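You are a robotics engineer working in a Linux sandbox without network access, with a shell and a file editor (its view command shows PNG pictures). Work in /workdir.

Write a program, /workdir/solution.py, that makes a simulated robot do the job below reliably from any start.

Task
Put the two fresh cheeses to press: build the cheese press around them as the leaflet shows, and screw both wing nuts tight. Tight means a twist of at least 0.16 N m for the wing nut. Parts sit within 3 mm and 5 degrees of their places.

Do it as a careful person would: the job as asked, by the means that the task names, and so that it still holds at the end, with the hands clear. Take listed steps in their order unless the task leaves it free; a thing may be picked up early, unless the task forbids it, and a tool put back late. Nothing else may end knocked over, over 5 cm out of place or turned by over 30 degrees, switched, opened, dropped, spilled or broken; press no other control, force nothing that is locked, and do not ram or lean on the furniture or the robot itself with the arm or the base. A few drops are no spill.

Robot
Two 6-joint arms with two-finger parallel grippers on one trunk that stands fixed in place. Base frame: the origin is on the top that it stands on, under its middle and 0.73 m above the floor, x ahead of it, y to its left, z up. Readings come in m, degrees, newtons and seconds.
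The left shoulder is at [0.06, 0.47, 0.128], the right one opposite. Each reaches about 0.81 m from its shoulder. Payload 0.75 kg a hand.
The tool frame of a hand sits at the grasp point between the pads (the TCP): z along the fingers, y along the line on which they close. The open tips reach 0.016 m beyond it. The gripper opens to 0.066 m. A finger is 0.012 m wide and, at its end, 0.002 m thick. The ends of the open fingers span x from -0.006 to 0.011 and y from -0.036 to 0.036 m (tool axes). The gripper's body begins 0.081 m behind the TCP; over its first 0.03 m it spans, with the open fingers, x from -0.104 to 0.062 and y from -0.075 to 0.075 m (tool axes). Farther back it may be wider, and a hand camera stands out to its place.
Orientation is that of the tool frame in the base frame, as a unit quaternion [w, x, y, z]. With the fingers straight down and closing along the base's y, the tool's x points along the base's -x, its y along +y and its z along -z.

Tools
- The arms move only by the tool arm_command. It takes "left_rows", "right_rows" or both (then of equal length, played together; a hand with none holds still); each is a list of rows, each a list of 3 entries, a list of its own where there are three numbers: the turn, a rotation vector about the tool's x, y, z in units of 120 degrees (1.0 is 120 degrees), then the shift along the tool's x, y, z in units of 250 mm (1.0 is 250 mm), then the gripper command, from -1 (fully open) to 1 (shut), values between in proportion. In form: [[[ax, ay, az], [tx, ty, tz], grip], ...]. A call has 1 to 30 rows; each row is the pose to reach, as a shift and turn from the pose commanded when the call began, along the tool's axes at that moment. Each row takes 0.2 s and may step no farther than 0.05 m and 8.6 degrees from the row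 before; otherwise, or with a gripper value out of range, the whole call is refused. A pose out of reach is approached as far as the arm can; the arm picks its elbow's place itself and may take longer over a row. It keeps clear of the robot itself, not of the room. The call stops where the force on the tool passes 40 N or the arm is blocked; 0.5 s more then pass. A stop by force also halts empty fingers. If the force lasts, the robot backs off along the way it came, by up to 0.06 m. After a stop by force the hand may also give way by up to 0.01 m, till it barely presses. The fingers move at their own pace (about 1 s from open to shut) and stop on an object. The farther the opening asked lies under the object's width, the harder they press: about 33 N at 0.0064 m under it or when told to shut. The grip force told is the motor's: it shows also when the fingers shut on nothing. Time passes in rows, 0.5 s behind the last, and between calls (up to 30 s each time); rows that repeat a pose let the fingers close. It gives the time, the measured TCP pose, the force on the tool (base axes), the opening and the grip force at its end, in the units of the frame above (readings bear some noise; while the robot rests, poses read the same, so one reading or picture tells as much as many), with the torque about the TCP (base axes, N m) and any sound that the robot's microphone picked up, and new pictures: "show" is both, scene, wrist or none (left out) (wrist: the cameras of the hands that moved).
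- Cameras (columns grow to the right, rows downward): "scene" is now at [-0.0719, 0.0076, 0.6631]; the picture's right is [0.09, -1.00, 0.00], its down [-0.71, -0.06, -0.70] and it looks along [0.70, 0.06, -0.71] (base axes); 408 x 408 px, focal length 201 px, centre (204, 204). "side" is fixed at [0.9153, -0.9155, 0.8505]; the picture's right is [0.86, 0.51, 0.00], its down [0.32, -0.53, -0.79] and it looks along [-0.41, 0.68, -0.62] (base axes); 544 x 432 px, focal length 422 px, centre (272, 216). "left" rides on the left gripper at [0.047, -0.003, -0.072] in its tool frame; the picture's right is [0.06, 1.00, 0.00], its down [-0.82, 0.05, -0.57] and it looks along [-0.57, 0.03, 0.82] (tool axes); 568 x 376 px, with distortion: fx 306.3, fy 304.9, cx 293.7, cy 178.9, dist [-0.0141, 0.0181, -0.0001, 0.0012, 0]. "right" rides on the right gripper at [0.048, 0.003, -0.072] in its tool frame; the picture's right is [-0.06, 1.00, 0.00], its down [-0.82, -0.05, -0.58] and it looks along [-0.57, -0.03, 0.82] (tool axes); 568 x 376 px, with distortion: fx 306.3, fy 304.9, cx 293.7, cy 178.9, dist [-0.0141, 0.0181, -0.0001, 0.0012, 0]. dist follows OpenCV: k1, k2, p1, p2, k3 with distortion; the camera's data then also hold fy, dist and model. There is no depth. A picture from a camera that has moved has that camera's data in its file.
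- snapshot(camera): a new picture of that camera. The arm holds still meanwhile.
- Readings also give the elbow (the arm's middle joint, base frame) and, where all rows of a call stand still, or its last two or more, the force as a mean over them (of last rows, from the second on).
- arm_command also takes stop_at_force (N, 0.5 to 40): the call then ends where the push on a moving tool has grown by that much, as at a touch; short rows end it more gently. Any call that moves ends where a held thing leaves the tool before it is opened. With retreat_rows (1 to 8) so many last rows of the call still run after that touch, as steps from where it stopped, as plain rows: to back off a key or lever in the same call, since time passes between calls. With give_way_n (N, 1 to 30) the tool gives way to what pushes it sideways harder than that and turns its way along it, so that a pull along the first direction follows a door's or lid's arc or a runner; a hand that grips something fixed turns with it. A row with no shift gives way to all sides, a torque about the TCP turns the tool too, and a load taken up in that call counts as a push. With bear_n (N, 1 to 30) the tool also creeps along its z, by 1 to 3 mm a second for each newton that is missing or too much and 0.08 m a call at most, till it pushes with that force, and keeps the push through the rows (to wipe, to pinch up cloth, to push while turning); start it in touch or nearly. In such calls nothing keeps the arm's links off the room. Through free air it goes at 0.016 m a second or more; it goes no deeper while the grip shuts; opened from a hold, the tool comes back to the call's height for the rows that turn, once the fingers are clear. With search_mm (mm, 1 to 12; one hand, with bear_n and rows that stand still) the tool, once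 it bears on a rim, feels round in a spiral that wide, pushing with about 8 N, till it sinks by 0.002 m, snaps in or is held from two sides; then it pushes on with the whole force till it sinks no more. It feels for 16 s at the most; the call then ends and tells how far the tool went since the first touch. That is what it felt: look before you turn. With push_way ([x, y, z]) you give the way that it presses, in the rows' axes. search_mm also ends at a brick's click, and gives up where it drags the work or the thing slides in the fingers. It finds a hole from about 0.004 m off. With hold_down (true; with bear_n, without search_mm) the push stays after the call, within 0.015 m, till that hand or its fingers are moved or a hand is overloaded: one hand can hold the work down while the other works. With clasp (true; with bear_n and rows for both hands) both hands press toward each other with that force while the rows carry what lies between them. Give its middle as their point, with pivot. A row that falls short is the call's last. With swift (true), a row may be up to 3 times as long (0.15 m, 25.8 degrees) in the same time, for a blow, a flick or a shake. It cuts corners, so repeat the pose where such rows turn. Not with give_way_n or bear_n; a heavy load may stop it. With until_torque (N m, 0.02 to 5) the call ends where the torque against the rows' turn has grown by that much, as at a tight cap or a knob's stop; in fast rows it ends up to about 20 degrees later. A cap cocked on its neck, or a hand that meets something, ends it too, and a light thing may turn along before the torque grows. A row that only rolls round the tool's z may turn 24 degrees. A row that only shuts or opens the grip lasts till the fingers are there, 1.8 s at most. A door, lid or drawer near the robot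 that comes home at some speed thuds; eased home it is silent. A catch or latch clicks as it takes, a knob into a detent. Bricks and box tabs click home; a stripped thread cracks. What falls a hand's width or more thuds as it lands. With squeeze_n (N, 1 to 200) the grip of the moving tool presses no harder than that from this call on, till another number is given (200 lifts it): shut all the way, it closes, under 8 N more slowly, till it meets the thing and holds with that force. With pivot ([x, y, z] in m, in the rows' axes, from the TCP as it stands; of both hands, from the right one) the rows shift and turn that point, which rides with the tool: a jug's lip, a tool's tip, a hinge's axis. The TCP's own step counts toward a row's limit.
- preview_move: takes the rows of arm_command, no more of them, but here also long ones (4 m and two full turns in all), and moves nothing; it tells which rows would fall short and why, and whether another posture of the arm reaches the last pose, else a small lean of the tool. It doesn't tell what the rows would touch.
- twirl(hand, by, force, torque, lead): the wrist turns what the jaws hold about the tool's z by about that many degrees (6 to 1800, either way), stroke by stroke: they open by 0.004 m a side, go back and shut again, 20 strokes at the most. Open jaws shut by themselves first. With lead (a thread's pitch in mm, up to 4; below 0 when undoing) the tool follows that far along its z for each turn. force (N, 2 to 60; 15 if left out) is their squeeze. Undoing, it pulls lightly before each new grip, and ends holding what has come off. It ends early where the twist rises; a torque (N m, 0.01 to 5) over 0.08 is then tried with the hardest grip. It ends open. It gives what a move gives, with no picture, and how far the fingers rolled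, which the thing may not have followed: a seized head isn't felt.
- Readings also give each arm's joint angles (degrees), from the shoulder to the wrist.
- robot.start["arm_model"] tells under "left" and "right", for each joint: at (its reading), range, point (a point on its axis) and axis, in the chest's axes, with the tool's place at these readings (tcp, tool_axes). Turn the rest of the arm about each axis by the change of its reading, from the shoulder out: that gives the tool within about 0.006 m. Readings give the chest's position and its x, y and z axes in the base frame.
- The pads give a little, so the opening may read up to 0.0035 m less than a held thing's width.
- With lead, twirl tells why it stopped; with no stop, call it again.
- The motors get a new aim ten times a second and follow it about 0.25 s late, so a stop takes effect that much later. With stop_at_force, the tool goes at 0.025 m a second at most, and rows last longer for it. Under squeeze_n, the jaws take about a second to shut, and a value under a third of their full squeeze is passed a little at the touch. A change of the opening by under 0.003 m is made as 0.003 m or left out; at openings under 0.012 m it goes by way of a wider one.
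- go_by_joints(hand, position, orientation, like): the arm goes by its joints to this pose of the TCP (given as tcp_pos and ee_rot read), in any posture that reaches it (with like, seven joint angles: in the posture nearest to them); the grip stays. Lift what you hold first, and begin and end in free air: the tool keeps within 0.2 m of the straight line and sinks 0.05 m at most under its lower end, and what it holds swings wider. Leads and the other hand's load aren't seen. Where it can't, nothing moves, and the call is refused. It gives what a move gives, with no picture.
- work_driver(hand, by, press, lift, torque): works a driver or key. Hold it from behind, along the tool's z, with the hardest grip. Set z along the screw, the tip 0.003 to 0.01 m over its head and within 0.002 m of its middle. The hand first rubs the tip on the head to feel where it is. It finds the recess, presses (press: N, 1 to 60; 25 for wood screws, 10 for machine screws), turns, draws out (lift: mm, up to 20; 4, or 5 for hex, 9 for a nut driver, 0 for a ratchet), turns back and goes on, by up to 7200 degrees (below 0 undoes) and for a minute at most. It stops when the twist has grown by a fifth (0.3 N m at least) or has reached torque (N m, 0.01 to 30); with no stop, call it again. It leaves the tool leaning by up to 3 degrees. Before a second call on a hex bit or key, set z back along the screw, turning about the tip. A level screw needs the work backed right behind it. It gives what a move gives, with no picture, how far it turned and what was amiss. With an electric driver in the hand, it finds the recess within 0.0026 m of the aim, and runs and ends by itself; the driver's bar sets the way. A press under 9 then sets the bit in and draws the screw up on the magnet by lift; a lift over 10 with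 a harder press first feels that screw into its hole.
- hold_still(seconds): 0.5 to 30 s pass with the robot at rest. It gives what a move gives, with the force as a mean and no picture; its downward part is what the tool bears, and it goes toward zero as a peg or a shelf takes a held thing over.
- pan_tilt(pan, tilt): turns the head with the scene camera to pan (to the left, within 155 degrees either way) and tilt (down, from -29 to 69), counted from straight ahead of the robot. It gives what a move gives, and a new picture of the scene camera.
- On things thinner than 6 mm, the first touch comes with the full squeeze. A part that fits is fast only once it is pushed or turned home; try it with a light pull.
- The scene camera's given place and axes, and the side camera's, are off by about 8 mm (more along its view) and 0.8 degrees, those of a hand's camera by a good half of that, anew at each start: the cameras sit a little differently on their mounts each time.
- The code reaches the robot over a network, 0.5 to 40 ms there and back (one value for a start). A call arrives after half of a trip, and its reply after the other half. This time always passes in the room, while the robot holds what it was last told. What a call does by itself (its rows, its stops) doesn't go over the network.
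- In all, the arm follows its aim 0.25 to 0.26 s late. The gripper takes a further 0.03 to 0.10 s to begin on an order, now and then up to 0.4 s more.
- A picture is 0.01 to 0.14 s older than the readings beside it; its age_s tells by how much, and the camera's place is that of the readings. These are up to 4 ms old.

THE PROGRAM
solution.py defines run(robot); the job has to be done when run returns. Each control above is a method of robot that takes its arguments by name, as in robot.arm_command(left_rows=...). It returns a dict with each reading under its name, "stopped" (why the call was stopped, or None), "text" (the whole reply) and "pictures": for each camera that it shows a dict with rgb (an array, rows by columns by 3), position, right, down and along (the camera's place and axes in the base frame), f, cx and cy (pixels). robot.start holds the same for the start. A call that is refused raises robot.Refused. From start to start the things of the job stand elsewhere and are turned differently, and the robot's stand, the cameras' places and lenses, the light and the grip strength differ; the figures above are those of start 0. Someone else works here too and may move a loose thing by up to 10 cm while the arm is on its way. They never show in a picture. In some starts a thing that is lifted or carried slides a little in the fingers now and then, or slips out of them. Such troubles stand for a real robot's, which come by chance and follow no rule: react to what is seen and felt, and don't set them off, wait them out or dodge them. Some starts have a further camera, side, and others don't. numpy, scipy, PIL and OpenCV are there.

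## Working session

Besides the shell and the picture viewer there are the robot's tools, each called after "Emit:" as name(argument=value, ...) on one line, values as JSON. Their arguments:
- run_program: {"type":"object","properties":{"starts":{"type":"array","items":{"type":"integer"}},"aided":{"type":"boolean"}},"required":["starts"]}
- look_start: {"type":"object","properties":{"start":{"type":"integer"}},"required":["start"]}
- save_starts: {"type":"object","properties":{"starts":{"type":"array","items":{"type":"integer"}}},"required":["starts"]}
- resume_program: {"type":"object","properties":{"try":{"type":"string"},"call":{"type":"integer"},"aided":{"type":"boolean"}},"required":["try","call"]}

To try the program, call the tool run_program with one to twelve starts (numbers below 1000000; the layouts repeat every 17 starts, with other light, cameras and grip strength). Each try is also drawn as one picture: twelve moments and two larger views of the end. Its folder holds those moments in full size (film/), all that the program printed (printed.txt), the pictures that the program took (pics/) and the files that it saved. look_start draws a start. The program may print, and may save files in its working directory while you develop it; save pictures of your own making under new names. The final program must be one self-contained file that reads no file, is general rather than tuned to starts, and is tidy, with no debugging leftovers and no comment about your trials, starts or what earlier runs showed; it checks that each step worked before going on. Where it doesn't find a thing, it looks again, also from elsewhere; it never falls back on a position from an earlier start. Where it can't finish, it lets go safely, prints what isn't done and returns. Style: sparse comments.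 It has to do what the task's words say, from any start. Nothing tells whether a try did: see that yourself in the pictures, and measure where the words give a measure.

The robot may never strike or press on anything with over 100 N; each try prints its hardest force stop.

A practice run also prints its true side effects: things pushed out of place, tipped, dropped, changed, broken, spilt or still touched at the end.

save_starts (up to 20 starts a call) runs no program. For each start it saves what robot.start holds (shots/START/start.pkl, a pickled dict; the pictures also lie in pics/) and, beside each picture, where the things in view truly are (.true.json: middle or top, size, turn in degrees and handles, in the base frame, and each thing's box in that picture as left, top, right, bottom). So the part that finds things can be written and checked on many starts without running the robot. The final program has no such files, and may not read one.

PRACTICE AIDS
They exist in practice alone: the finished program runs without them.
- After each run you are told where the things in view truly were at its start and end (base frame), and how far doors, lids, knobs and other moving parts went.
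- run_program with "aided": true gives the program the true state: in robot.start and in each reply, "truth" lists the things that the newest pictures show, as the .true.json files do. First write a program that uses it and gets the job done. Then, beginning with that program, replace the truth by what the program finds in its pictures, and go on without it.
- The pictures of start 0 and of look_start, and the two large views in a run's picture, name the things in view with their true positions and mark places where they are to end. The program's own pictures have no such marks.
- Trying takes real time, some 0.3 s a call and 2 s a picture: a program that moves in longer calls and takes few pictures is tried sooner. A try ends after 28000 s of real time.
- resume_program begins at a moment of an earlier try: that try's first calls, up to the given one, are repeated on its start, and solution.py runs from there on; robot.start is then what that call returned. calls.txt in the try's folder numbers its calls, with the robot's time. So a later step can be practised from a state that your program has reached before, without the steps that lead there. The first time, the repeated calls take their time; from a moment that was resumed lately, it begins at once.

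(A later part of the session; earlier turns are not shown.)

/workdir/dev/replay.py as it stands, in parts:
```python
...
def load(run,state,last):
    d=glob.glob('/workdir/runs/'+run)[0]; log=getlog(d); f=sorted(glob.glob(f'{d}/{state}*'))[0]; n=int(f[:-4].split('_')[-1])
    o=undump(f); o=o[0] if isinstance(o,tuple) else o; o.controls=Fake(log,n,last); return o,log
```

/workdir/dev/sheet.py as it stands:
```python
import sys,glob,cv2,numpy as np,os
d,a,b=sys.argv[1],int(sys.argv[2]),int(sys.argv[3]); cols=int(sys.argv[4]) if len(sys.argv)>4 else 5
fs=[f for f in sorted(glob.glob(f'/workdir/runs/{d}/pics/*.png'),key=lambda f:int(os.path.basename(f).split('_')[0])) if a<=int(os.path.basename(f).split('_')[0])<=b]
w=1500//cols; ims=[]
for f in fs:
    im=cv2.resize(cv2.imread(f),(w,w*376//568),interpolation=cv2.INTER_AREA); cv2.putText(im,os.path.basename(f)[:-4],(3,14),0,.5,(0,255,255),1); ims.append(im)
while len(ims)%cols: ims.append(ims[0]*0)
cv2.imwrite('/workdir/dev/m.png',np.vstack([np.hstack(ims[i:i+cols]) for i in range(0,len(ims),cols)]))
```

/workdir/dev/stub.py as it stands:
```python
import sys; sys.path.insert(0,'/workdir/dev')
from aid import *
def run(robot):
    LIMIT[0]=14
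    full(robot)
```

```bash
cd /workdir/dev; cat src/g_motion.py src/i_grip.py src/c_kinds.py
```

```text
# ---------------------------------------------------------------- moving

FAST, SLOW, CREEP = 36, 12, 4  # mm in a row
FAR = 0.03


def through(*postures):
    return np.vstack([postures[0]] + [np.linspace(a, b, int(norm((b - a) * [2, 2, 2, 1, 1, 0.5]) / 3) + 2)[1:]
                                      for a, b in zip(postures, postures[1:])])


def strides(path):
    """The lengths of a path's steps in mm; a turn of the tool by a degree counts as five."""
    tools = [links(q)[2] for q in path]
    steps = np.array([step_to(A, B) for A, B in zip(tools, tools[1:])])
    return np.maximum(np.linalg.norm(steps[:, :3], axis=1), 5 * np.linalg.norm(steps[:, 3:], axis=1))


def apart(these, those):
    return (np.linalg.norm(these[..., None, :3] - those[:, :3], axis=-1)
            - these[..., None, 3] - those[:, 3]).min(-1)


class Robot:
    """Moves the arms among the things that are believed to be there."""

    def __init__(self, controls):
        self.controls, self.things = controls, []
        self.arms = self.left, self.right = [Arm(side, controls.start) for side in SHOULDERS]

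    def other(self, arm):
        return self.right if arm is self.left else self.left

    def placed(self):
        return [thing for thing in self.things if thing.placed()]

    def held(self, arm):
        return [thing for thing in self.things if thing.parent is arm]

    def call(self, control, moving, **arguments):
        try:
            reply = getattr(self.controls, control)(**arguments)
        except self.controls.Refused as refusal:
            reply = self.controls.hold_still(seconds=0.5)
            reply["stopped"] = f"a move was refused ({refusal})"
        for arm in self.arms:
            arm.read(reply)
            if arm in moving and "commanded pose is now the measured" in reply["text"]:
                arm.aim = arm.q
            elif arm in moving and (reply["stopped"] or "out of reach" in reply["text"]):
                arm.aim = arm.q - sag(arm.q) - arm.lag[:, 0]
                reply["stopped"] = reply["stopped"] or "an arm could not follow"
        return reply

    def jump(self, arm, q):
        """Goes to a posture by the joints, after which the commanded pose is known for certain."""
        T = shifted(links(q)[2], arm.shoulder)
        arm.aim = q
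        self.call("go_by_joints", [arm], hand=arm.side, position=T[:3, 3].tolist(),
                  orientation=np.roll(Rotation.from_matrix(T[:3, :3]).as_quat(), 1).tolist(),
                  like=np.insert(q * JOINT_SIGNS[arm.side], 2, 0).tolist())

    def send(self, aims, show="none", **options):
        count = max(len(these) for these in aims.values())
        size = int(np.ceil(count / np.ceil(count / 24)))
        for start in range(0, count, size):
            rows = {arm.side + "_rows": arm.rows(these[start:start + size])
                    for arm, these in aims.items()}
            reply = self.call("arm_command", aims, show=show if start + size >= count else "none",
                              **rows, **options)
            if reply["stopped"]:
                raise Trouble(reply["stopped"])
        return reply

    def follow(self, paths, pace, free=True, show="none"):
        """Plays paths of equal length together; `free` tells that nothing will be touched."""
        paths = {arm: np.vstack([arm.q, path]) for arm, path in paths.items()}
        along = np.r_[0, np.cumsum(np.max([strides(path) for path in paths.values()], axis=0) + 1e-6)]
        count = int(along[-1] / pace) + 3
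        speeds = np.minimum(np.minimum(np.arange(count), np.arange(count)[::-1]) + 1, 3)
        at = np.cumsum(speeds) / speeds.sum() * along[-1]
        reply = self.send({arm: arm.aims(np.array([np.interp(at, along, q) for q in path.T]).T, free)
                           for arm, path in paths.items()}, show)
        for arm, path in paths.items():
            if free:
                if strides([arm.q, path[-1]])[0] > 25:
                    raise Trouble("an arm has not arrived")
                arm.learn_lag(path[0], path[-1])
        return reply

    def slide(self, arm, T, pace=SLOW, **options):
        """Takes the tool along a straight line."""
        return self.follow({arm: arm.along(between(arm.pose(), T))}, pace, **options)

    def settle(self, arm, T, aside, up):
        """Comes to rest within some mm of T, trying again while friction leaves the tool too far off."""
        for attempt in range(8):
            miss = step_to(arm.pose(), T)
            if max(norm(miss[:2]) / aside, abs(miss[2]) / up, norm(miss[3:]) / aside) < 1 + attempt / 6:
                break
            self.slide(arm, T)

    def set_jaws(self, arms, opening, squeeze=200):
        for arm in arms:
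            arm.opening = opening
        return self.send({arm: [arm.aim] * 3 for arm in arms}, squeeze_n=squeeze)

    def gaps(self, these, skip=()):
        """How far each ball is from the table and from the things, up to FAR."""
        points, gap = these[..., :3], these[..., 2].copy()
        for thing in self.placed():
            if thing not in skip:
                local = apply(inv(thing.pose()), points)
                near = (np.abs(local) - thing.kind.half).max(-1) < these[..., 3] + FAR
                if near.any():
                    gap[near] = np.minimum(gap[near], thing.kind.distance(local[near]))
        return np.minimum(gap - these[..., 3], FAR)

    def room(self, arm, path, opening, target=None):
        """The arm's clearance at each posture. Its fingers may touch the target."""
        held, tools = self.held(arm), [arm.pose(q) for q in path]
        ends = [moved_balls(T, FINGER_BALLS) for T in jaw_poses(np.eye(4), opening)]
        ends = np.vstack(ends + [moved_balls(t.local, t.kind.balls) for t in held if t is not target])
        body = np.array([np.vstack([arm.limb(q), moved_balls(T, PALM_BALLS)]) for q, T in zip(path, tools)])
        tall = np.vstack([t.points() for t in self.placed() if t not in held])
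        tall = np.array([apply(inv(T), tall[tall[:, 2] > 0.03]) for T in tools])
        near = np.linalg.norm(tall + Z * 0.1, axis=2) < 0.15
        palm = np.full(near.shape, FAR)
        palm[near] = PALM.distance(tall[near])
        ends = np.array([moved_balls(T, ends) for T in tools])
        hand = np.hstack([body[:, -len(PALM_BALLS):], ends])
        post = np.linalg.norm(hand[..., :2] - arm.shoulder[:2], axis=2).min(1) - POST_RADIUS
        return np.min([self.gaps(body, held).min(1) - 3 * MM, palm.min(1) - 2 * MM, post,
                       self.gaps(ends, held + [target]).min(1)], axis=0)

    def elbow_room(self, arm, path, coming=()):
        """How far, less a margin, the arm keeps from the other one as that is now and is going to be."""
        def body(a, q):
            return np.vstack([a.limb(q), moved_balls(a.pose(q), HAND_BALLS)])
        other = self.other(arm)
        return apart(np.array([body(arm, q) for q in path]),
                     np.vstack([body(other, q) for q in (other.q, *coming)])).min(1) - 0.02

    def exits(self, arm, q):
        """Short ways that lead up and away from a posture, with their lengths."""
        tool, ways = arm.pose(q), [(0, [q])]
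        for height in (0.04, 0.09, 0.15):
            ways.append((height + 0.01, [q, np.maximum(q - [0, 150 * height, 0, 0, 0, 0], JOINT_LOW)]))
            with suppress(Trouble):
                ways.append((height, [q] + [arm.reach(T) for T in between(tool, shifted(tool, Z * height))]))
        return ways

    def route(self, arm, goal):
        """A path to a posture that keeps clear of everything, the other arm included."""
        if self.elbow_room(arm, [goal])[0] < -0.015:
            raise NoWay("the other arm is in the way")
        draws = np.random.default_rng(0)
        pairs = sorted(product(self.exits(arm, arm.q), self.exits(arm, goal)), key=lambda p: p[0][0] + p[1][0])
        ways = [out + back[::-1] for (_, out), (_, back) in pairs]
        for (_, out), (_, back) in pairs * 2:
            detour = (out[-1] + back[-1]) / 2 + draws.normal([0, -15, 0, 0, 0, 0], [12, 12, 15, 15, 15, 25])
            ways.append(out + [detour.clip(JOINT_LOW, JOINT_HIGH)] + back[::-1])
        best = (0, None)
        for count, way in enumerate(ways):
            path = through(*way)
            room = np.minimum(self.room(arm, path, arm.width), self.elbow_room(arm, path))
            along = np.r_[0, np.cumsum(strides(path))] * MM
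            eased = np.min([np.minimum(tight + far / 5, max(tight, 0) + far / 15) - 3 * MM
                            for tight, far in ((room[0], along), (room[-1], along[-1] - along))], axis=0)
            best = max(best, (room[room < eased].min(initial=FAR), path), key=first)
            if best[0] > max(0.02 - count * 0.3 * MM, 0.006):
                return best[1]
        raise NoWay("no way is free")

    def travel(self, arm, goal, **options):
        return self.follow({arm: self.route(arm, goal)}, FAST, **options)


# ---------------------------------------------------------------- choosing grips

class Grip:
    """How a part is held: the middle of the contact, its width, how far the tips reach past it and how
    much wider the jaws open (all mm), and the squeeze (N). The jaws close along the part's y as turned
    by `facing`. The tool may lean about that line, and twist off it."""

    def __init__(self, point, width, depth, play, squeeze, facing=(0, 0, 0), leans=range(-130, 131, 10),
                 twists=(0,), cost=0):
        self.point, self.width, self.axes = np.array(point) * MM, width * MM, turn(facing)
        self.contact, self.thinnest = PAD - Z * depth * MM, self.width / 2
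        self.opening, self.squeeze = min((width + play) * MM, FULL_OPENING), squeeze
        self.holds = [(self, self.tool(lean, twist), cost + abs(twist) / 15) for lean in leans for twist in twists]

    def tool(self, lean, twist):
        deeper = Z * self.width / 2 * abs(np.sin(np.radians(twist)))
        return pose(self.point, self.axes @ turn(Y * (180 - lean)) @ turn(X * twist)) @ pose(deeper - self.contact)

    def fits(self, width):
        return self.thinnest < width < self.width + 6 * MM


UPPER_HALF, ALL_ROUND, TWISTS = range(-60, 61, 10), range(-180, 180, 15), (0, -12, 12, -24, 24)
GUESS, PERCH = 0.6, 15  # costs: of a clearance not yet checked, and of each metre that a resting place is high
WING_ACROSS = rotvec(turn(Y * 31) @ turn(Z * 90))
GRIPS = {
    PAN: [Grip((x, y, 3), 3, 4, 18, 200, leans=UPPER_HALF, cost=abs(x) / 25)
          for x in (0, -25, 25) for y in (-43.5, 43.5)],
    HOOP: [Grip((0, 0, 12), 60, 5, 6, 12), Grip((0, 28.6, 18), 2.8, 4, 18, 12, leans=UPPER_HALF, cost=3)],
    CHEESE: [Grip((0, 0, 6), 50.8, 3, 15, 4), Grip((0, 0, 6), 50.8, 3, 7, 4, cost=1)],
    FOLLOWER: [Grip((0, 0, 9), 18, 5, 14, 20, leans=range(-90, 91, 10)),
               Grip((0, 0, -13.5), 52, 3, 14, 20, leans=ALL_ROUND, cost=3)],
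    BAR: [Grip((x, 0, 1), 30, 4, play, 40, leans=UPPER_HALF, twists=TWISTS, cost=abs(x) / 25 + (play < 20) / 2)
          for x in (0, -20, 20, -45, 45) for play in (20, 10)],
    SPRING: [Grip((0, 0, 3), 19.4, 4, 16, 12), Grip((0, 0, 6), 19.4, 2.5, 7, 12, twists=TWISTS, cost=1)],
    COLLAR: [Grip((0, 0, 1.5), 24, 2, 16, 25), Grip((0, 0, 1.5), 24, 2, 7, 25, twists=TWISTS, cost=1)],
    NUT: [Grip((0, 0, 5), 40, 4, 14, 25, Z * 90, twists=TWISTS),
          Grip((0, 0, 5), 40, 3, 7, 25, Z * 90, twists=TWISTS, cost=0.7),
          Grip((0, 0, 3.5), 40, 2.5, 10, 25, Z * 90, range(120, 241, 10), TWISTS, 1),
          Grip((13, 0, 1.5), 11.5, 3, 10, 25, WING_ACROSS, twists=TWISTS + (-36, 36), cost=1.5),
          *[Grip((0, 0, -5.2), 10.5, -2.5, 9, 25, X * facing, range(-20, 21, 10), TWISTS, 1) for facing in (-90, 90)]],
}


def holds_on(kind):
    return [hold for grip in GRIPS[kind] for hold in grip.holds]


def rough_holds(kind, T):
    """Holds from all sides on a part that lies at T. They are only good enough to move it aside."""
    cloud = np.random.default_rng(0).uniform(-1, 1, (15000, 3)) * kind.half
    cloud, holds = cloud[kind.distance(cloud) < 0], []
    for solid, yaw, lean, twist, depth in product(kind.solids, range(0, 360, 15), range(-70, 71, 10),
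                                                  TWISTS + (-36, 36), (4, 1.5, -1.5, -4)):
        axes = T[:3, :3].T @ pointing(Z, yaw, lean)[:3, :3] @ turn(X * twist)
        x, y, z = ((cloud - solid.centre) @ axes).T / MM
        pinched, passed = [y[(z < depth + margin) & (np.abs(x) < 5 + margin + (depth - z) / 3)] for margin in (-1, 2)]
        if len(pinched) > 20:
            middle, width = (pinched.max() + pinched.min()) / 2, np.ptp(pinched)
            slope = 2 * np.abs(passed - middle).max() - width
            if width + slope < 61:
                grip = Grip(solid.centre / MM + axes[:, 1] * middle, width, depth, slope + 6, GRIPS[kind][0].squeeze,
                            rotvec(axes), [180], cost=slope / 3 + abs(twist) / 15 + (5.5 - depth) / 2)
                grip.thinnest = 1.5 * MM
                holds += grip.holds
    return holds


def backed(tool, distance):
    return tool @ pose(-Z * distance)


def awkwardness(arm, tools, rise, fine):
    """What it costs to hold the tool in these poses and to raise it from there; for fine work its
    camera should look down."""
    lean, pitch = [np.degrees(np.arccos(np.clip(-tools[..., 2, :3] @ axis, -1, 1)))
                   for axis in (Z, arm.mount[:3, 2])]
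    cost = (np.maximum(strain(arm.postures(tools)), strain(arm.postures(pose(Z * rise) @ tools)))
            + (lean / 50) ** 2 + fine * (np.maximum(pitch - 45, 0) / 15) ** 2)
    return np.where((lean < 95) & np.isfinite(cost), cost, np.inf)


class Choices:
    """What it costs some arms to have some holds on a part in some places, each of them a list of poses.

    Checking the clearance takes long, so that share of a cost is guessed until it is needed.
    """

    def __init__(self, robot, thing, arms, holds, places, rise=0.015, fine=False, leeway=0):
        self.robot, self.thing, self.places, self.rise, self.leeway = robot, thing, places, rise, leeway
        self.keys = [(arm, grip, G) for arm in arms for grip, G, _ in holds]
        relative = np.array([G for _, G, _ in holds])[:, None]
        hands = np.array([np.vstack([apply(T, JAW.corners) for T in jaw_poses(np.eye(4), grip.opening)]).T
                          for grip, _, _ in holds])
        self.costs = np.empty((len(places), len(self.keys), len(places[0])), np.float32)
        for costs, poses in zip(self.costs, places):
            tools, ground = np.array(poses) @ relative, thing.kind.footing(poses[0])[2]
            above = (tools[..., 2, :3] @ hands).min(-1) + tools[..., 2, 3] - ground
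            extra = (np.where((above > 0) | (leeway > 0), [[cost + GUESS] for _, _, cost in holds], np.inf)
                     + np.abs((tools[..., :3, :3] * robot.whim).sum((2, 3))) + PERCH * ground * (len(places) > 1))
            costs[:] = np.vstack([awkwardness(arm, tools, rise, fine) + extra for arm in arms])
        self.least, self.checked = self.costs.min(2), np.zeros(self.costs.shape, bool)

    def favour_upright(self, weight):
        tilts = np.array([angle(poses[0][:3, 2], Z) for poses in self.places])
        self.costs += weight * (tilts[:, None, None] / 90) ** 2
        self.least = self.costs.min(2)

    def pose(self, place, key):
        return self.places[place][self.costs[place, key].argmin()]

    def check(self, place, key):
        """Completes the least cost for a place and a key; tells whether that was still to do."""
        place %= len(self.places)
        entry = place, key, self.costs[place, key].argmin()
        if self.checked[entry]:
            return False
        arm, grip, G = self.keys[key]
        tool, room, lies = self.pose(place, key) @ G, np.zeros(1), self.thing.local
        if self.thing.parent is None:
            self.thing.local = self.pose(place, key)
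        with suppress(Trouble):
            way = ([arm.reach(shifted(tool, Z * rise)) for rise in (0, self.rise, self.rise + 0.015)]
                   + [arm.reach(backed(tool, back)) for back in (0.017, 0.033, 0.05, 0.07)])
            room = (self.robot.room(arm, way, grip.opening, self.thing) + self.leeway).clip(max=0.02) / MM
        self.thing.local = lies
        self.costs[entry] += (2 / (room + 1) - 2 / 21).sum() - GUESS if room.min() > 0.3 else np.inf
        if len(self.places) > 1 and room.min() < 5:
            self.costs[place] += 0.1
        self.checked[entry], self.least[place] = True, self.costs[place].min(1)
        return True


def cheapest(*legs, limit=np.inf):
    """The cost, place and first key of the best plan. The choices of a leg must share their key."""
    for _ in range(4000):
        sums = [sum(choices.least for choices in leg) for leg in legs]
        total = sum(costs.min(1) for costs in sums)
        place = total.argmin()
        keys = [costs[place % len(costs)].argmin() for costs in sums]
        if total[place] >= limit:
            break
        if not any(choices.check(place, key) for leg, key in zip(legs, keys) for choices in leg):
            return float(total[place]), place, keys[0]
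    return np.inf, None, None


# ---------------------------------------------------------------- the parts (sizes in mm)

class Kind:
    """A sort of part. It looks the same after a turn by `spin` about its z (0: it is round) and,
    if it flips, upside down. It can rest at the given tilts about its x."""

    def __init__(self, name, spin, *solids, flips=False, tilts=(0,)):
        self.name, self.spin, self.solids, self.flips, self.tilts = name, spin, solids, flips, tilts
        self.skin, self.corners = solids[0].skin, np.vstack([solid.corners for solid in solids])
        self.half = np.abs(self.corners).max(0)
        self.radius = np.linalg.norm(self.corners, axis=1).max()
        frame = np.vstack([solid.frame(max(self.radius / 12, 5 * MM)) for solid in solids])
        self.balls = np.c_[frame, np.zeros(len(frame))]

    def distance(self, points):
        return np.min([solid.distance(points) for solid in self.solids], axis=0)

    def footing(self, T):
        """The place under the part's middle, level with its lowest point."""
        return T[:3, 3] + Z * (self.corners @ T[2, :3]).min()

    def resting(self, place, tilt, yaw):
        R = turn(Z * yaw) @ turn(X * tilt)
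        return pose(place - Z * (self.corners @ R[2]).min(), R)


def spun(T, step):
    return [T @ flat(0, 0, yaw=yaw) for yaw in range(0, 360, step)]


def likenesses(kind, T):
    """The poses in which a part looks just as it does at T."""
    if not kind.spin:
        T = T @ flat(0, 0, yaw=heading(T[2, :2]))
    return [S @ pose(R=turn(X * flip)) for S in spun(T, kind.spin or 15)
            for flip in (0, 180)[:1 + kind.flips]]


def likeness(kind, A, B):
    return any(np.allclose(T, B, atol=0.01) for T in likenesses(kind, A))


def tube(skin, outer, inner, height):
    return Solid(skin, drum(outer, -height / 2, height / 2), drum(inner, -height / 2, height / 2))


def wedge(width, *profile):
    return np.array([(x, y, z) for y in (-width / 2, width / 2) for x, z in profile]) * MM


ROD_X, ROD_TOP, DISC_X = 102, 160.5, 39.5
FULL_OPENING, PAD = 0.066, np.array([3, 0, 16.6]) * MM
WING = np.array([(x, y, z) for y in (-1.95, 1.95) for x, z in (
    (7, -8), (12.5, -7), (20, 2), (20, 6), (18, 9), (15, 10.5), (10.5, 8.5), (7, 0))]) * MM
FINGER = np.array([(-1.8, 0.15, 16.6), (8.2, 0.15, 16.6), (-1.8, 1.5, 16.6), (8.2, 1.5, 16.6),
                   (-18.1, 4.55, -30), (23, 4.55, -30), (-12, 20.8, -30), (18, 20.8, -30)]) * MM
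KNUCKLE = np.vstack([FINGER[4:], MM * np.array([(x, y, z) for y, z, xs in (
    (6, -50, (-26, 31)), (23, -42, (-22, 27)), (24, -54, (-24, 31)), (6, -78, (-22, 27)),
    (26, -78, (-22, 27))) for x in xs])])

TRAY = Kind("tray", 180, Solid("dark wood", slab(240, 300, -5, 5, 12)))
BASE = Kind("press base", 180,
            Solid("wood", slab(250, 120, 0, 22), slab(172, 92, 18, 22)),
            *[Solid("steel", drum(r, 22, top, x)) for x in (-ROD_X, ROD_X)
              for r, top in ((3.9, ROD_TOP), (9, 24))])
PAN = Kind("whey pan", 180,
           Solid("steel", slab(170, 90, -9, 9, 10), slab(164, 84, -7, 9, 7)),
           *[Solid(skin, drum(r, -7, -1, x)) for x in (-DISC_X, DISC_X)
             for skin, r in (("steel", 25), ("groove", 21), ("groove", 14))])
HOOP = Kind("hoop", 0, tube("blue", 30, 27.2, 48), flips=True, tilts=(0, 90))
CHEESE = Kind("cheese", 0, Solid("cream", lathe((25.4, -15), (25.4, 12.3), (22.7, 15))), tilts=(0, 90))
SQUEEZED_CHEESE = Kind("cheese", 0, Solid("cream", CHEESE.corners * [1, 0.975, 1]))
FOLLOWER = Kind("follower", 0, Solid("wood", drum(26, -18, -9)), Solid("wood", drum(9, -9, 18)),
                tilts=(0, 122, 180))
BAR = Kind("bar", 180, Solid("wood", slab(240, 30, -9, 9, 6),
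                             *[drum(4.5, -9, 9, x) for x in (-ROD_X, ROD_X)]), flips=True, tilts=(0, 90))
SPRING = Kind("spring", 0, tube("red", 9.7, 6.2, 30), flips=True, tilts=(0, 90))
COLLAR = Kind("collar", 0, tube("brass", 12, 4.3, 10), flips=True, tilts=(0, 90))
NUT = Kind("wing nut", 180, Solid("steel", drum(8, -10.5, 0), drum(4.25, -10.5, 0)),
           Solid("steel", WING), Solid("steel", mirrored(WING, X)), tilts=(0, 90, 180))
PEGS = Kind("pegs", 360, *[Solid("wood", drum(3.5, 5, 13, x, y))
                           for x in (-92, -40, 12) for y in (-120, -68)])
LEAFLET = Kind("leaflet", 360, Solid("steel", wedge(420, (96.5, 0), (96.5, 3), (-53, 265), (-57, 265), (-96.5, 0))))
LEAFLET_FACE = Kind("leaflet's face", 360, Solid("steel", wedge(420, (96.5, 3), (-53, 265), (-55, 264), (94.5, 2))))
UNSEEN = Kind("unseen", 360, Solid("", wedge(720, (350, 0), (130, 270), (75, 270), (75, 0))),
              Solid("", slab(900, 1200, 0, 170) + X * 0.635))
JAW = Kind("jaw", 360, Solid("black", FINGER), Solid("black", KNUCKLE))
PALM = Kind("palm", 360, *[Solid("black", wedge(width, *profile)) for width, profile in (
    (151, ((-20, -70), (20, -70), (20, -98), (-20, -98))),
    (50, ((20, -98), (20, -140), (-80, -142), (-118, -118), (-105, -92))),
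    (22, ((20, -80), (20, -95), (50, -90), (63, -80), (50, -66))))])
```

```bash
cd /workdir/dev; export OMP_NUM_THREADS=1 OPENBLAS_NUM_THREADS=1; cat > t106.py <<'F'
import pickle,numpy as np
np.set_printoptions(suppress=True,linewidth=200,precision=3)
D=pickle.load(open('/workdir/runs/069_start204/log.pkl','rb'))
for i,l in enumerate(D['log']):
    if 78<=i<=94:
        r=l['r']; print(i,l['kind'],round(r['time'],1),np.array(r['left_tcp_pos']),np.array(r['left_ee_rot']),r['left_grip_width'],len(l['kw'].get('left_rows',[])),r['stopped'])
F
python t106.py; cat carry_old.txt | head -40; python sheet.py 069_start204 74 110 5
```

```text
78 arm_command 257.9 [0.627 0.301 0.064] [ 0.212  0.478  0.844 -0.12 ] 0.0656 8 None
79 arm_command 259.5 [0.627 0.301 0.064] [ 0.213  0.478  0.844 -0.12 ] 0.0656 3 None
80 arm_command 262.8 [0.626 0.274 0.086] [0.149 0.876 0.424 0.173] 0.0656 13 None
81 arm_command 265.7 [0.622 0.232 0.099] [-0.001  0.942 -0.076  0.328] 0.0656 12 None
82 arm_command 268.1 [0.648 0.228 0.075] [-0.003  0.941 -0.075  0.331] 0.0656 8 None
83 arm_command 270.3 [0.668 0.226 0.051] [-0.001  0.94  -0.078  0.333] 0.0656 7 None
84 arm_command 271.8 [0.667 0.226 0.048] [-0.002  0.94  -0.078  0.332] 0.0656 5 None
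85 arm_command 273.4 [0.666 0.226 0.048] [-0.002  0.941 -0.078  0.329] 0.0656 5 None
86 arm_command 274.9 [0.667 0.226 0.048] [-0.003  0.941 -0.078  0.329] 0.0656 5 None
87 arm_command 276.5 [0.667 0.226 0.049] [-0.001  0.941 -0.079  0.33 ] 0.0596 3 None
88 arm_command 278.4 [0.666 0.225 0.06 ] [-0.001  0.941 -0.079  0.329] 0.0596 7 None
89 arm_command 280.4 [0.666 0.225 0.088] [-0.001  0.942 -0.078  0.328] 0.0596 7 None
90 arm_command 286.5 [0.534 0.123 0.11 ] [ 0.138  0.541  0.823 -0.108] 0.0418 21 stopped in row 20 (left hand): the held thing left the tool; the commanded pose is now the measured one
91 arm_command 287.7 [0.534 0.123 0.11 ] [ 0.138  0.541  0.823 -0.108] 0.0238 3 None
92 go_by_joints 288.4 [0.533 0.124 0.108] [ 0.135  0.541  0.823 -0.108] 0.0123 0 None
93 arm_command 292.4 [0.356 0.47  0.262] [ 0.046  0.     0.999 -0.001] 0.0 17 None
94 go_by_joints 293.2 [0.356 0.47  0.262] [ 0.046  0.     0.999 -0.001] 0.0 0 None
    def carry_plan(self, arm, base, way):
        """The best grip on the rod that ends nearer to this arm, and the postures along the way."""
        grip = min(ROD_GRIPS, key=lambda g: norm(apply(way[-1], g.point) - arm.shoulder))
        shifts = [apply(T, grip.point) - apply(way[0], grip.point) for T in way]
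        options = []
        for azimuth, lean in product(grip.azimuths, range(0, 70, 10)):
            tool = way[0] @ grip.tool(azimuth, lean)
            path = [arm.solve(shifted(tool, shift)) for shift in shifts]
            if all(q is not None for q in path):
                start = self.cost(arm, tool, grip.opening, base)
                base.local = way[-1]
                end = self.cost(arm, shifted(tool, shifts[-1]), grip.opening, base)
                base.local = way[0]
                options.append((start + end + max(map(strain, path)), azimuth, lean))
        cost, azimuth, lean = min(options, default=(np.inf, 0, 0))
        if cost == np.inf:
            raise Trouble("a rod of the base is out of reach")
        print(arm.side, cost, azimuth, lean)
        return grip, grip.tool(azimuth, lean)

    def carry(self, base, goal, lift):
        def way():
            T = base.pose()
            return [T] + between(T, shifted(T, Z * lift)) + between(shifted(T, Z * lift), shifted(goal, Z * lift))
        plans = {arm: self.carry_plan(arm, base, way() + [goal]) for arm in self.arms}
        for arm, (grip, G) in plans.items():
            self.approach(arm, base, grip, G)
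        self.set_jaws(self.arms, 0, ROD_GRIPS[0].squeeze)
        print([arm.width for arm in self.arms])
        for poses, pace in ((way() + [shifted(goal, Z * 0.012)], SLOW), ([shifted(goal, -Z * 0.002)], CREEP)):
            r = self.follow({arm: [arm.reach(pose(apply(T, grip.point), (base.pose() @ G)[:3, :3]) @ pose(Z * grip.depth - PAD))
                               for T in poses] for arm, (grip, G) in plans.items()}, pace, free=False, show="both")
            print([(apply(arm.pose(), PAD - Z * grip.depth) - apply(poses[-1], grip.point)) / MM for arm, (grip, G) in plans.items()], r['left_force'], r['right_force'])
        self.set_jaws(self.arms, ROD_GRIPS[0].opening)
        self.put(base, None, goal, doubt(4, 0.2, 0.1, 2))
        for arm in self.arms:
            self.look(arm, self.slide(arm, backed(arm.pose(), 0.07), show="wrist"))
        print(step_to(goal, base.pose()))
```

View /workdir/dev/m.png

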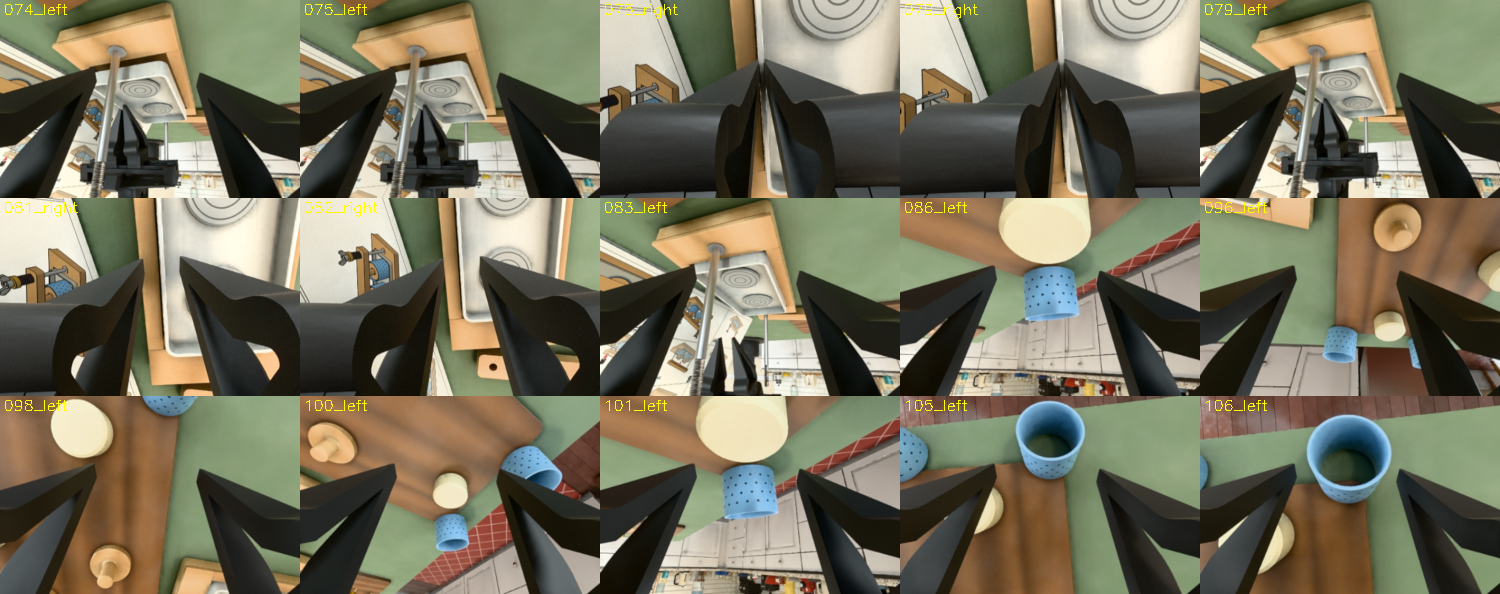

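```bash
cd /workdir/dev; cp stub.py ../solution.py; cat src/j_press.py src/k_screw.py
```

```text
# ---------------------------------------------------------------- the press

class Seat:
    """Where a part belongs in the part of its parent seat (x to the left, z up), the heights above that
    of the ledges on which it may catch, how high above it is let go, and its play (all mm)."""

    def __init__(self, kind, parent=None, x=0, z=0, ledges=(0,), drop=0, play=0):
        self.kind, self.parent, self.local = kind, parent, flat(x * MM, 0, z * MM)
        self.thing, self.loose = None, kind is NUT
        self.ledges, self.drop, self.play = np.array(ledges) * MM, drop * MM, play
        self.entry, self.rise = self.ledges[0], self.ledges[0] - self.drop + 5 * MM
        self.sure = (5.5 if kind is SPRING else 3) * MM  # how far past a ledge it has to be seen
        self.stance, self.offset = np.eye(3), np.zeros(3)

    def frame(self):
        T = self.thing.pose()
        return flat(*T[:3, 3], 90 + wrap(heading(T[:3, 0]) - 90, 180) * bool(self.kind.spin))

    def pose(self):
        return self.parent.frame() @ self.local

    def target(self, height):
        return self.pose() @ pose(Z * height, self.stance)

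    def tool(self, thing, height):
        """The tool pose that holds a part at a height above this seat."""
        return shifted(self.target(height), self.offset) @ inv(thing.local)

    def misfit(self, T):
        """How far a part at T is beside this seat, and how far the highest bit of its foot is above it."""
        goal = self.pose()
        aside = norm((T - goal)[:2, 3])
        if self.kind.radius > 0.05:
            aside += abs(np.radians(wrap(heading(T[:3, 0]) - heading(goal[:3, 0]), 180))) * self.kind.half[0] / 2
        foot = self.kind.half[:2] if self.kind is not NUT else np.full(2, 4 * MM)
        return aside, (T - goal)[2, 3] + norm(T[2, :2] * foot)

    def goals(self):
        T = shifted(self.pose(), Z * self.drop)
        return spun(T, 15) if self.kind is NUT else likenesses(self.kind, T)


def leaflet():
    """The seats in the order in which they are to be filled."""
    base = Seat(BASE)
    pan = Seat(PAN, base, 0, 27, [4], 0, 1)
    hoops = [Seat(HOOP, pan, x, 19, [4], 0, 1.6) for x in (-DISC_X, DISC_X)]
    return [base, pan, *hoops,
            *[Seat(CHEESE, hoop, 0, -5, [44], 31, 1.4) for hoop in hoops],
            *[Seat(FOLLOWER, hoop, 0, 28, [14], 0, 1.2) for hoop in hoops],
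            Seat(BAR, base, 0, 101, [68.5, 33.5], 0, 0.7),
            *[Seat(kind, base, x, z, ledges, 0, play) for kind, z, ledges, play in (
                (SPRING, 125, [50.5, 15.5], 1.6), (COLLAR, 145, [20.5], 0.8), (NUT, 169, [2.5], 0.8))
              for x in (ROD_X, -ROD_X)]]


ROD_GRIPS = [Grip((x, 0, 132), 7.8, 14, 32, 25) for x in (-ROD_X, ROD_X)]


def stretch(T):
    """How far the arms must reach for the rods of a base at T."""
    rods = apply(T, np.outer([-ROD_X, ROD_X], X) * MM)
    return max(min(norm((rod - shoulder)[:2]) for rod in rods) for shoulder in SHOULDERS.values())


class Builder(Handler):
    def __init__(self, controls):
        super().__init__(controls)
        self.seats = leaflet()

    def base_places(self, base):
        """Places for the base from which each arm can work on one rod from above, the best first."""
        around = np.vstack([t.points() for t in self.placed() if base not in t.chain()])
        around, options = around[around[:, 2] < 0.04], []
        for x, y, yaw in product(np.arange(0.33, 0.48, 0.01), np.arange(-0.1, 0.11, 0.01), range(60, 121, 5)):
            T = flat(x, y, 0, yaw)
            far = stretch(T)
            gap = (np.abs(apply(inv(T), around)[:, :2]) - BASE.half[:2]).max(1).min()
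            if far < 0.546 and gap > 0.008:
                cost = (0.02 / gap) ** 2 + (y / 0.06) ** 2 + ((yaw - 90) / 25) ** 2 + 0.02 / (0.555 - far)
                options.append((cost, min(likenesses(BASE, T), key=lambda S: angle(S[:3, 0], base.pose()[:3, 0]))))
        options = [(cost + self.hindrance(base, T) / 4, T) for cost, T in sorted(options, key=first)[:16]]
        return [T for _, T in sorted(options, key=first)]

    def hindrance(self, base, T):
        """What it would cost to get at the rods, and to put the pan and the bar in, with the base at T."""
        lies, base.local, cost = base.local, T, 0
        for top in apply(T, MM * np.array([(x, 0, ROD_TOP) for x in (-ROD_X, ROD_X)])):
            arm = self.nearest_arm(top)
            q = arm.reach(pointing(top, heading(top - arm.shoulder), 0))
            cost += max(0.015 - self.gaps(arm.limb(q)).min(), 0) / MM
        for seat, thing in product(self.seats, self.all_of(PAN) + self.all_of(BAR)):
            if seat.kind is thing.kind:
                there = Choices(self, thing, [self.nearest_arm(thing.pose()[:3, 3])], holds_on(thing.kind),
                                [likenesses(thing.kind, T @ seat.local)], seat.rise, True)
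                cost += min(cheapest([there], limit=10)[0], 10)
        base.local = lies
        return cost

    def carriage(self, base, goal):
        """Poses that take the base up and over to a place, clear of all else."""
        T, load = base.pose(), [t for t in self.things if base in t.chain()]
        for lift, aside in product((0.035, 0.05, 0.075), (None, 0, 0.03)):
            stops = [T] + ([] if aside is None else [pose(T[:3, 3] + X * aside, goal[:3, :3])]) + [goal]
            stops = [shifted(S, Z * lift) for S in stops]
            way = [S for A, B in zip(stops, stops[1:]) for S in between(A, B)]
            if self.gaps(np.array([moved_balls(S, BASE.balls) for S in way]), load).min() > 0.008:
                return between(T, stops[0]) + way
        raise Trouble("the base cannot be carried to its place")

    def rod_hold(self, arm, base, way, coming=()):
        """The cost, grip and tool pose for the rod that ends nearer to this arm. It turns between the pads."""
        grip = min(ROD_GRIPS, key=lambda g: norm(apply(way[-1], g.point) - arm.shoulder))
        tools = np.array([[pointing(apply(T, grip.point), azimuth, lean) @ pose(-grip.contact)
                           for azimuth, lean in product(range(0, 360, 15), range(0, 80, 10))] for T in way])
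        costs = awkwardness(arm, tools, 0, False).max(0)
        for i in np.flatnonzero(np.isfinite(costs)):
            room = self.elbow_room(arm, [arm.reach(backed(tools[0, i], back)) for back in (0, 0.07)], coming).min()
            costs[i] += (max(0.02 - room, 0) / 0.01) ** 2 if room > -0.01 else np.inf
        ends = [Choices(self, base, [arm], [(grip, inv(way[i]) @ tool, cost) for tool, cost in zip(tools[i], costs)],
                        [[way[i]]], 0, leeway=5 * MM) for i in (0, -1)]
        cost, _, key = cheapest(ends)
        if key is None:
            raise Trouble("a rod of the base is out of reach")
        note("   rod", arm.side, cost)
        return cost, *ends[0].keys[key][1:]

    def rod_holds(self, base, way):
        """The best pair of holds; either arm may have the first choice."""
        pairs = []
        for arm in self.arms:
            with suppress(Trouble):
                cost, grip, G = self.rod_hold(arm, base, way)
                coming = [arm.reach(backed(base.pose() @ G, back)) for back in (0, 0.07)]
                second = self.rod_hold(self.other(arm), base, way, coming)
                pairs.append((cost + second[0], {arm: (grip, G), self.other(arm): second[1:]}))
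        return [holds for _, holds in sorted(pairs, key=first)]

    def plan_carry(self, base):
        for goal in self.base_places(base):
            with suppress(Trouble):
                way = [base.pose()] + self.carriage(base, goal) + [goal]
                for holds in self.rod_holds(base, way):
                    return goal, way, holds
        raise Trouble("there is no place for the base within reach")

    def carry(self, base, goal, way, holds):
        """Lifts the base by its rods, with both hands, and puts it down at its goal."""
        def move(poses, pace):
            self.follow({arm: [arm.reach(pose(apply(T, grip.point), turns[arm]) @ pose(-grip.contact)) for T in poses]
                         for arm, (grip, _) in holds.items()}, pace, free=False)

        for arm, (grip, G) in holds.items():
            self.approach(arm, base, grip, G)
        turns = {arm: (base.pose() @ G)[:3, :3] for arm, (_, G) in holds.items()}
        self.set_jaws(self.arms, 0, ROD_GRIPS[0].squeeze)
        note("   widths", [arm.width for arm in self.arms])
        if not all(arm.grip.fits(arm.width) for arm in self.arms):
            raise Lost(base)
        try:
            move(way[1:-1], SLOW)
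            aim, slipped = self.lead(base, goal), False
            move([shifted(aim, Z * 0.025)], CREEP)
        except Trouble:
            aim, slipped = self.hanging() @ pose(-Z * self.hanging()[2, 3]), True
        move([shifted(aim, Z * 0.01), shifted(aim, -Z * 0.002)], CREEP)
        self.put(base, None, aim if slipped else goal, doubt(4, 0.2, 0.1, 2))
        self.set_jaws(self.arms, ROD_GRIPS[0].opening)
        if slipped:
            raise Lost(base)
        self.check_base([self.view(arm, self.slide(arm, backed(arm.pose(), 0.07), show="wrist")) for arm in self.arms])
        note("   base", step_to(goal, base.pose()))

    def hanging(self):
        """The pose of the base as told by the hands that hold its rods."""
        a, b = [apply(arm.pose(), arm.grip.contact) for arm in sorted(self.arms, key=lambda a: a.grip.point[0])]
        return flat(*(a + b) / 2 - Z * ROD_GRIPS[0].point[2], heading(b - a))

    def lead(self, base, goal):
        """Where to aim the hanging base so that it comes down at its goal."""
        self.put(base, None, self.hanging(), doubt(4, 4, 3, 3))
        merit = self.track(self.views(), base, doubt(4, 4, 3, 3))
        note("   hanging", merit, step_to(goal, self.hanging()), step_to(goal, base.pose()))
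        if merit < LEAST:
            return goal
        return nudged(goal, (step_to(base.pose(), goal) * [1, 1, 0, 0, 0, 1]).clip(-8, 8) * 0.8)

    def place_base(self, base, seat):
        """Brings the base to where both hands can work on it, after the small parts that lie too near there."""
        self.inspect(base)
        for arm in self.arms:
            self.park(arm)
        goal, way, holds = self.plan_carry(base)
        note("   goal", goal[:3, 3] / MM, heading(goal[:3, 0]))
        for thing in self.placed():
            if thing.kind in SMALL and BASE.distance(apply(inv(goal), thing.points())).min() < 0.03:
                return self.install(thing, seat)
        self.carry(base, goal, way, holds)
        if stretch(base.pose()) > 0.551 or norm((base.pose() - goal)[:3, 3]) > 0.012:
            raise Trouble("the base has not reached its place")
        seat.thing = base
# ---------------------------------------------------------------- the wing nuts

PITCH = 1.25 * MM
NEAR_COLLAR = 0.1633  # the height of a nut that may seat within the next half turn
TWIST, FIRM, RISE = 0.25, 0.18, 0.0105  # N m: aimed at, surely tight, and gained per degree once seated
STROKE_END = 90
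WRENCH = Grip((0, 0, 4), 40, 8, 14, 200, Z * 90)
# The wrist rolls about the tool's z, so that is set near the nut's axis instead of the pads' middle.
WRENCH_TOOL = WRENCH.tool(0, 0) @ pose(X * 2 * MM)


class Screwer(Builder):
    """Turns the nuts by their wing tips, half a turn at a time."""

    def roll(self, arm, by, show="none"):
        count = int(abs(by) / 23) + 1
        shares = np.minimum(np.arange(1, count + 3) / count, 1)
        return self.send({arm: [arm.aim + np.eye(6)[5] * by * share for share in shares]}, show)

    def twist(self, arm, by):
        """Rolls the wrist on; gives the torque that it then bears."""
        return self.roll(arm, by)[arm.side + "_moment"][2]

    def square_up(self, arm, nut):
        """Takes the nut's half turn that leaves the wrist room for a stroke; gives the posture for it."""
        ways = []
        for T in spun(flat(*nut.pose()[:3, 3], heading(nut.pose()[:3, 0])), 180):
            with suppress(Trouble):
                q = arm.reach(T @ WRENCH_TOOL)
                if angle(arm.pose(q)[:3, 2], -Z) < 7:
                    ways.append((abs(q[5] + 60), T, q))
        if not ways:
            raise Trouble("a wing nut is out of reach")
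        _, T, q = min(ways, key=first)
        nut.local = inv(nut.parent.pose()) @ T
        return q

    def stroke(self, arm, seat, friction):
        """Turns a nut on, fast while it runs free and else in measured steps; gives its twist."""
        nut = seat.thing
        self.set_jaws([arm], 0)
        if abs(arm.width - WRENCH.width) > 2.5 * MM:
            raise Lost(nut)
        start, twists, step = arm.q[5], [0], 180 if nut.pose()[2, 3] > NEAR_COLLAR else 3
        while twists[-1] < TWIST and sum(t > FIRM for t in twists) < 4:
            left = STROKE_END + 30 * (twists[-1] > 0.08) - arm.aim[5]
            if left < 1:
                break
            twist = self.twist(arm, min(step, left)) - friction
            if twist > 0.13:
                twist = np.mean([twist] + [self.twist(arm, 0.2) - friction for _ in range(3)])
            twists.append(twist)
            step = np.clip(0.6 * (TWIST - twist) / RISE, 3, 13)
        by = arm.q[5] - start
        note("   stroke %.0f" % by, (np.array(twists[1:]) * 100).round()[-7:])
        nut.local = shifted(nut.local @ flat(0, 0, yaw=-by), -Z * PITCH * by / 360)
        seat.local[2, 3] = nut.local[2, 3]
        self.belief.loosen(nut, doubt(0.3, 0.4, 0.3, 3))
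        self.belief.loosen(self.base, BUMPED)
        self.set_jaws([arm], WRENCH.opening)
        return twists[-1]

    def tighten(self, seat):
        nut = seat.thing
        arm = self.nearest_arm(nut.pose()[:3, 3])
        self.park(self.other(arm))
        tool = arm.pose(self.square_up(arm, nut))
        self.approach(arm, nut, WRENCH, inv(nut.pose()) @ tool)
        self.roll(arm, -9)
        friction = np.mean([self.twist(arm, 1.5) for _ in range(6)])
        for _ in range(18):
            twist = self.stroke(arm, seat, friction)
            back = 0 if twist > FIRM else self.square_up(arm, nut)[5] - arm.aim[5]
            view = self.view(arm, self.roll(arm, back, "wrist"))
            merit = self.track([view], nut, doubt(0.5, 1, 0.5, 8))
            note("   z %.1f merit %.2f" % (nut.pose()[2, 3] / MM, merit), friction, step_to(arm.pose(), nut.pose() @ WRENCH_TOOL))
            if merit < LEAST:
                raise Lost(nut)
            if twist > FIRM:
                break
            self.settle(arm, arm.pose(self.square_up(arm, nut)), 1.4, 2)
        self.slide(arm, backed(arm.pose(), 0.07))
        if twist <= FIRM or nut.pose()[2, 3] > NEAR_COLLAR:
            raise Trouble("a wing nut does not run down its rod")
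        seat.loose = False
```

Emit:
run_program(starts=[204,204], aided=true)

```text
start 204: the program ran to its end; ended at 1766 s after 753 calls; force stops 0; side effects: none; picture: runs/070_start204/film.png
truly, at the start (base frame, m): cheese press base middle [0.473, 0.076, 0.08], turned 9.0 degrees; whey pan middle [0.465, -0.286, 0.019], turned 179.0 degrees; press bar middle [0.438, -0.101, 0.016], turned 163.0 degrees; cheese hoop middle [0.674, 0.229, 0.03], turned 153.0 degrees; fresh cheese middle [0.555, 0.247, 0.025], turned -55.0 degrees; cheese follower middle [0.453, 0.292, 0.028], turned 30.0 degrees; press spring middle [0.598, -0.348, 0.025], turned -118.0 degrees; spring collar middle [0.506, -0.368, 0.012], turned 7.0 degrees; cheese hoop middle [0.69, 0.402, 0.03], turned 1.0 degrees; fresh cheese middle [0.495, 0.443, 0.025], turned -135.0 degrees; cheese follower middle [0.385, 0.393, 0.028], turned -63.0 degrees; press spring middle [0.646, -0.379, 0.015], turned -113.0 degrees; spring collar middle [0.588, -0.284, 0.015], turned 89.0 degrees; wing nut middle [0.634, -0.264, 0.018], turned -90.0 degrees; wing nut middle [0.506, -0.205, 0.018], turned -13.0 degrees; leaflet middle [0.18, 0.088, 0.133], turned 91.0 degrees
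truly, at the end (base frame, m): cheese press base middle [0.374, 0.083, 0.08], turned 80.0 degrees; whey pan middle [0.375, 0.083, 0.027], turned -100.0 degrees; press bar middle [0.374, 0.084, 0.101], turned 80.0 degrees; cheese hoop middle [0.368, 0.043, 0.046], turned 16.0 degrees; fresh cheese middle [0.369, 0.042, 0.041], turned -149.0 degrees; cheese follower middle [0.369, 0.044, 0.074], turned -89.0 degrees; press spring middle [0.395, 0.183, 0.125], turned -149.0 degrees; spring collar middle [0.357, -0.017, 0.145], turned 137.0 degrees; cheese hoop middle [0.382, 0.123, 0.046], turned 24.0 degrees; fresh cheese middle [0.382, 0.122, 0.041], turned 55.0 degrees; cheese follower middle [0.383, 0.123, 0.074], turned 93.0 degrees; press spring middle [0.356, -0.015, 0.125], turned -55.0 degrees; spring collar middle [0.393, 0.184, 0.145], turned 54.0 degrees; wing nut middle [0.356, -0.017, 0.162], turned 70.0 degrees; wing nut middle [0.393, 0.184, 0.162], turned 131.0 degrees; cheese hoop board middle [0.516, 0.342, 0.005], turned 88.0 degrees
```

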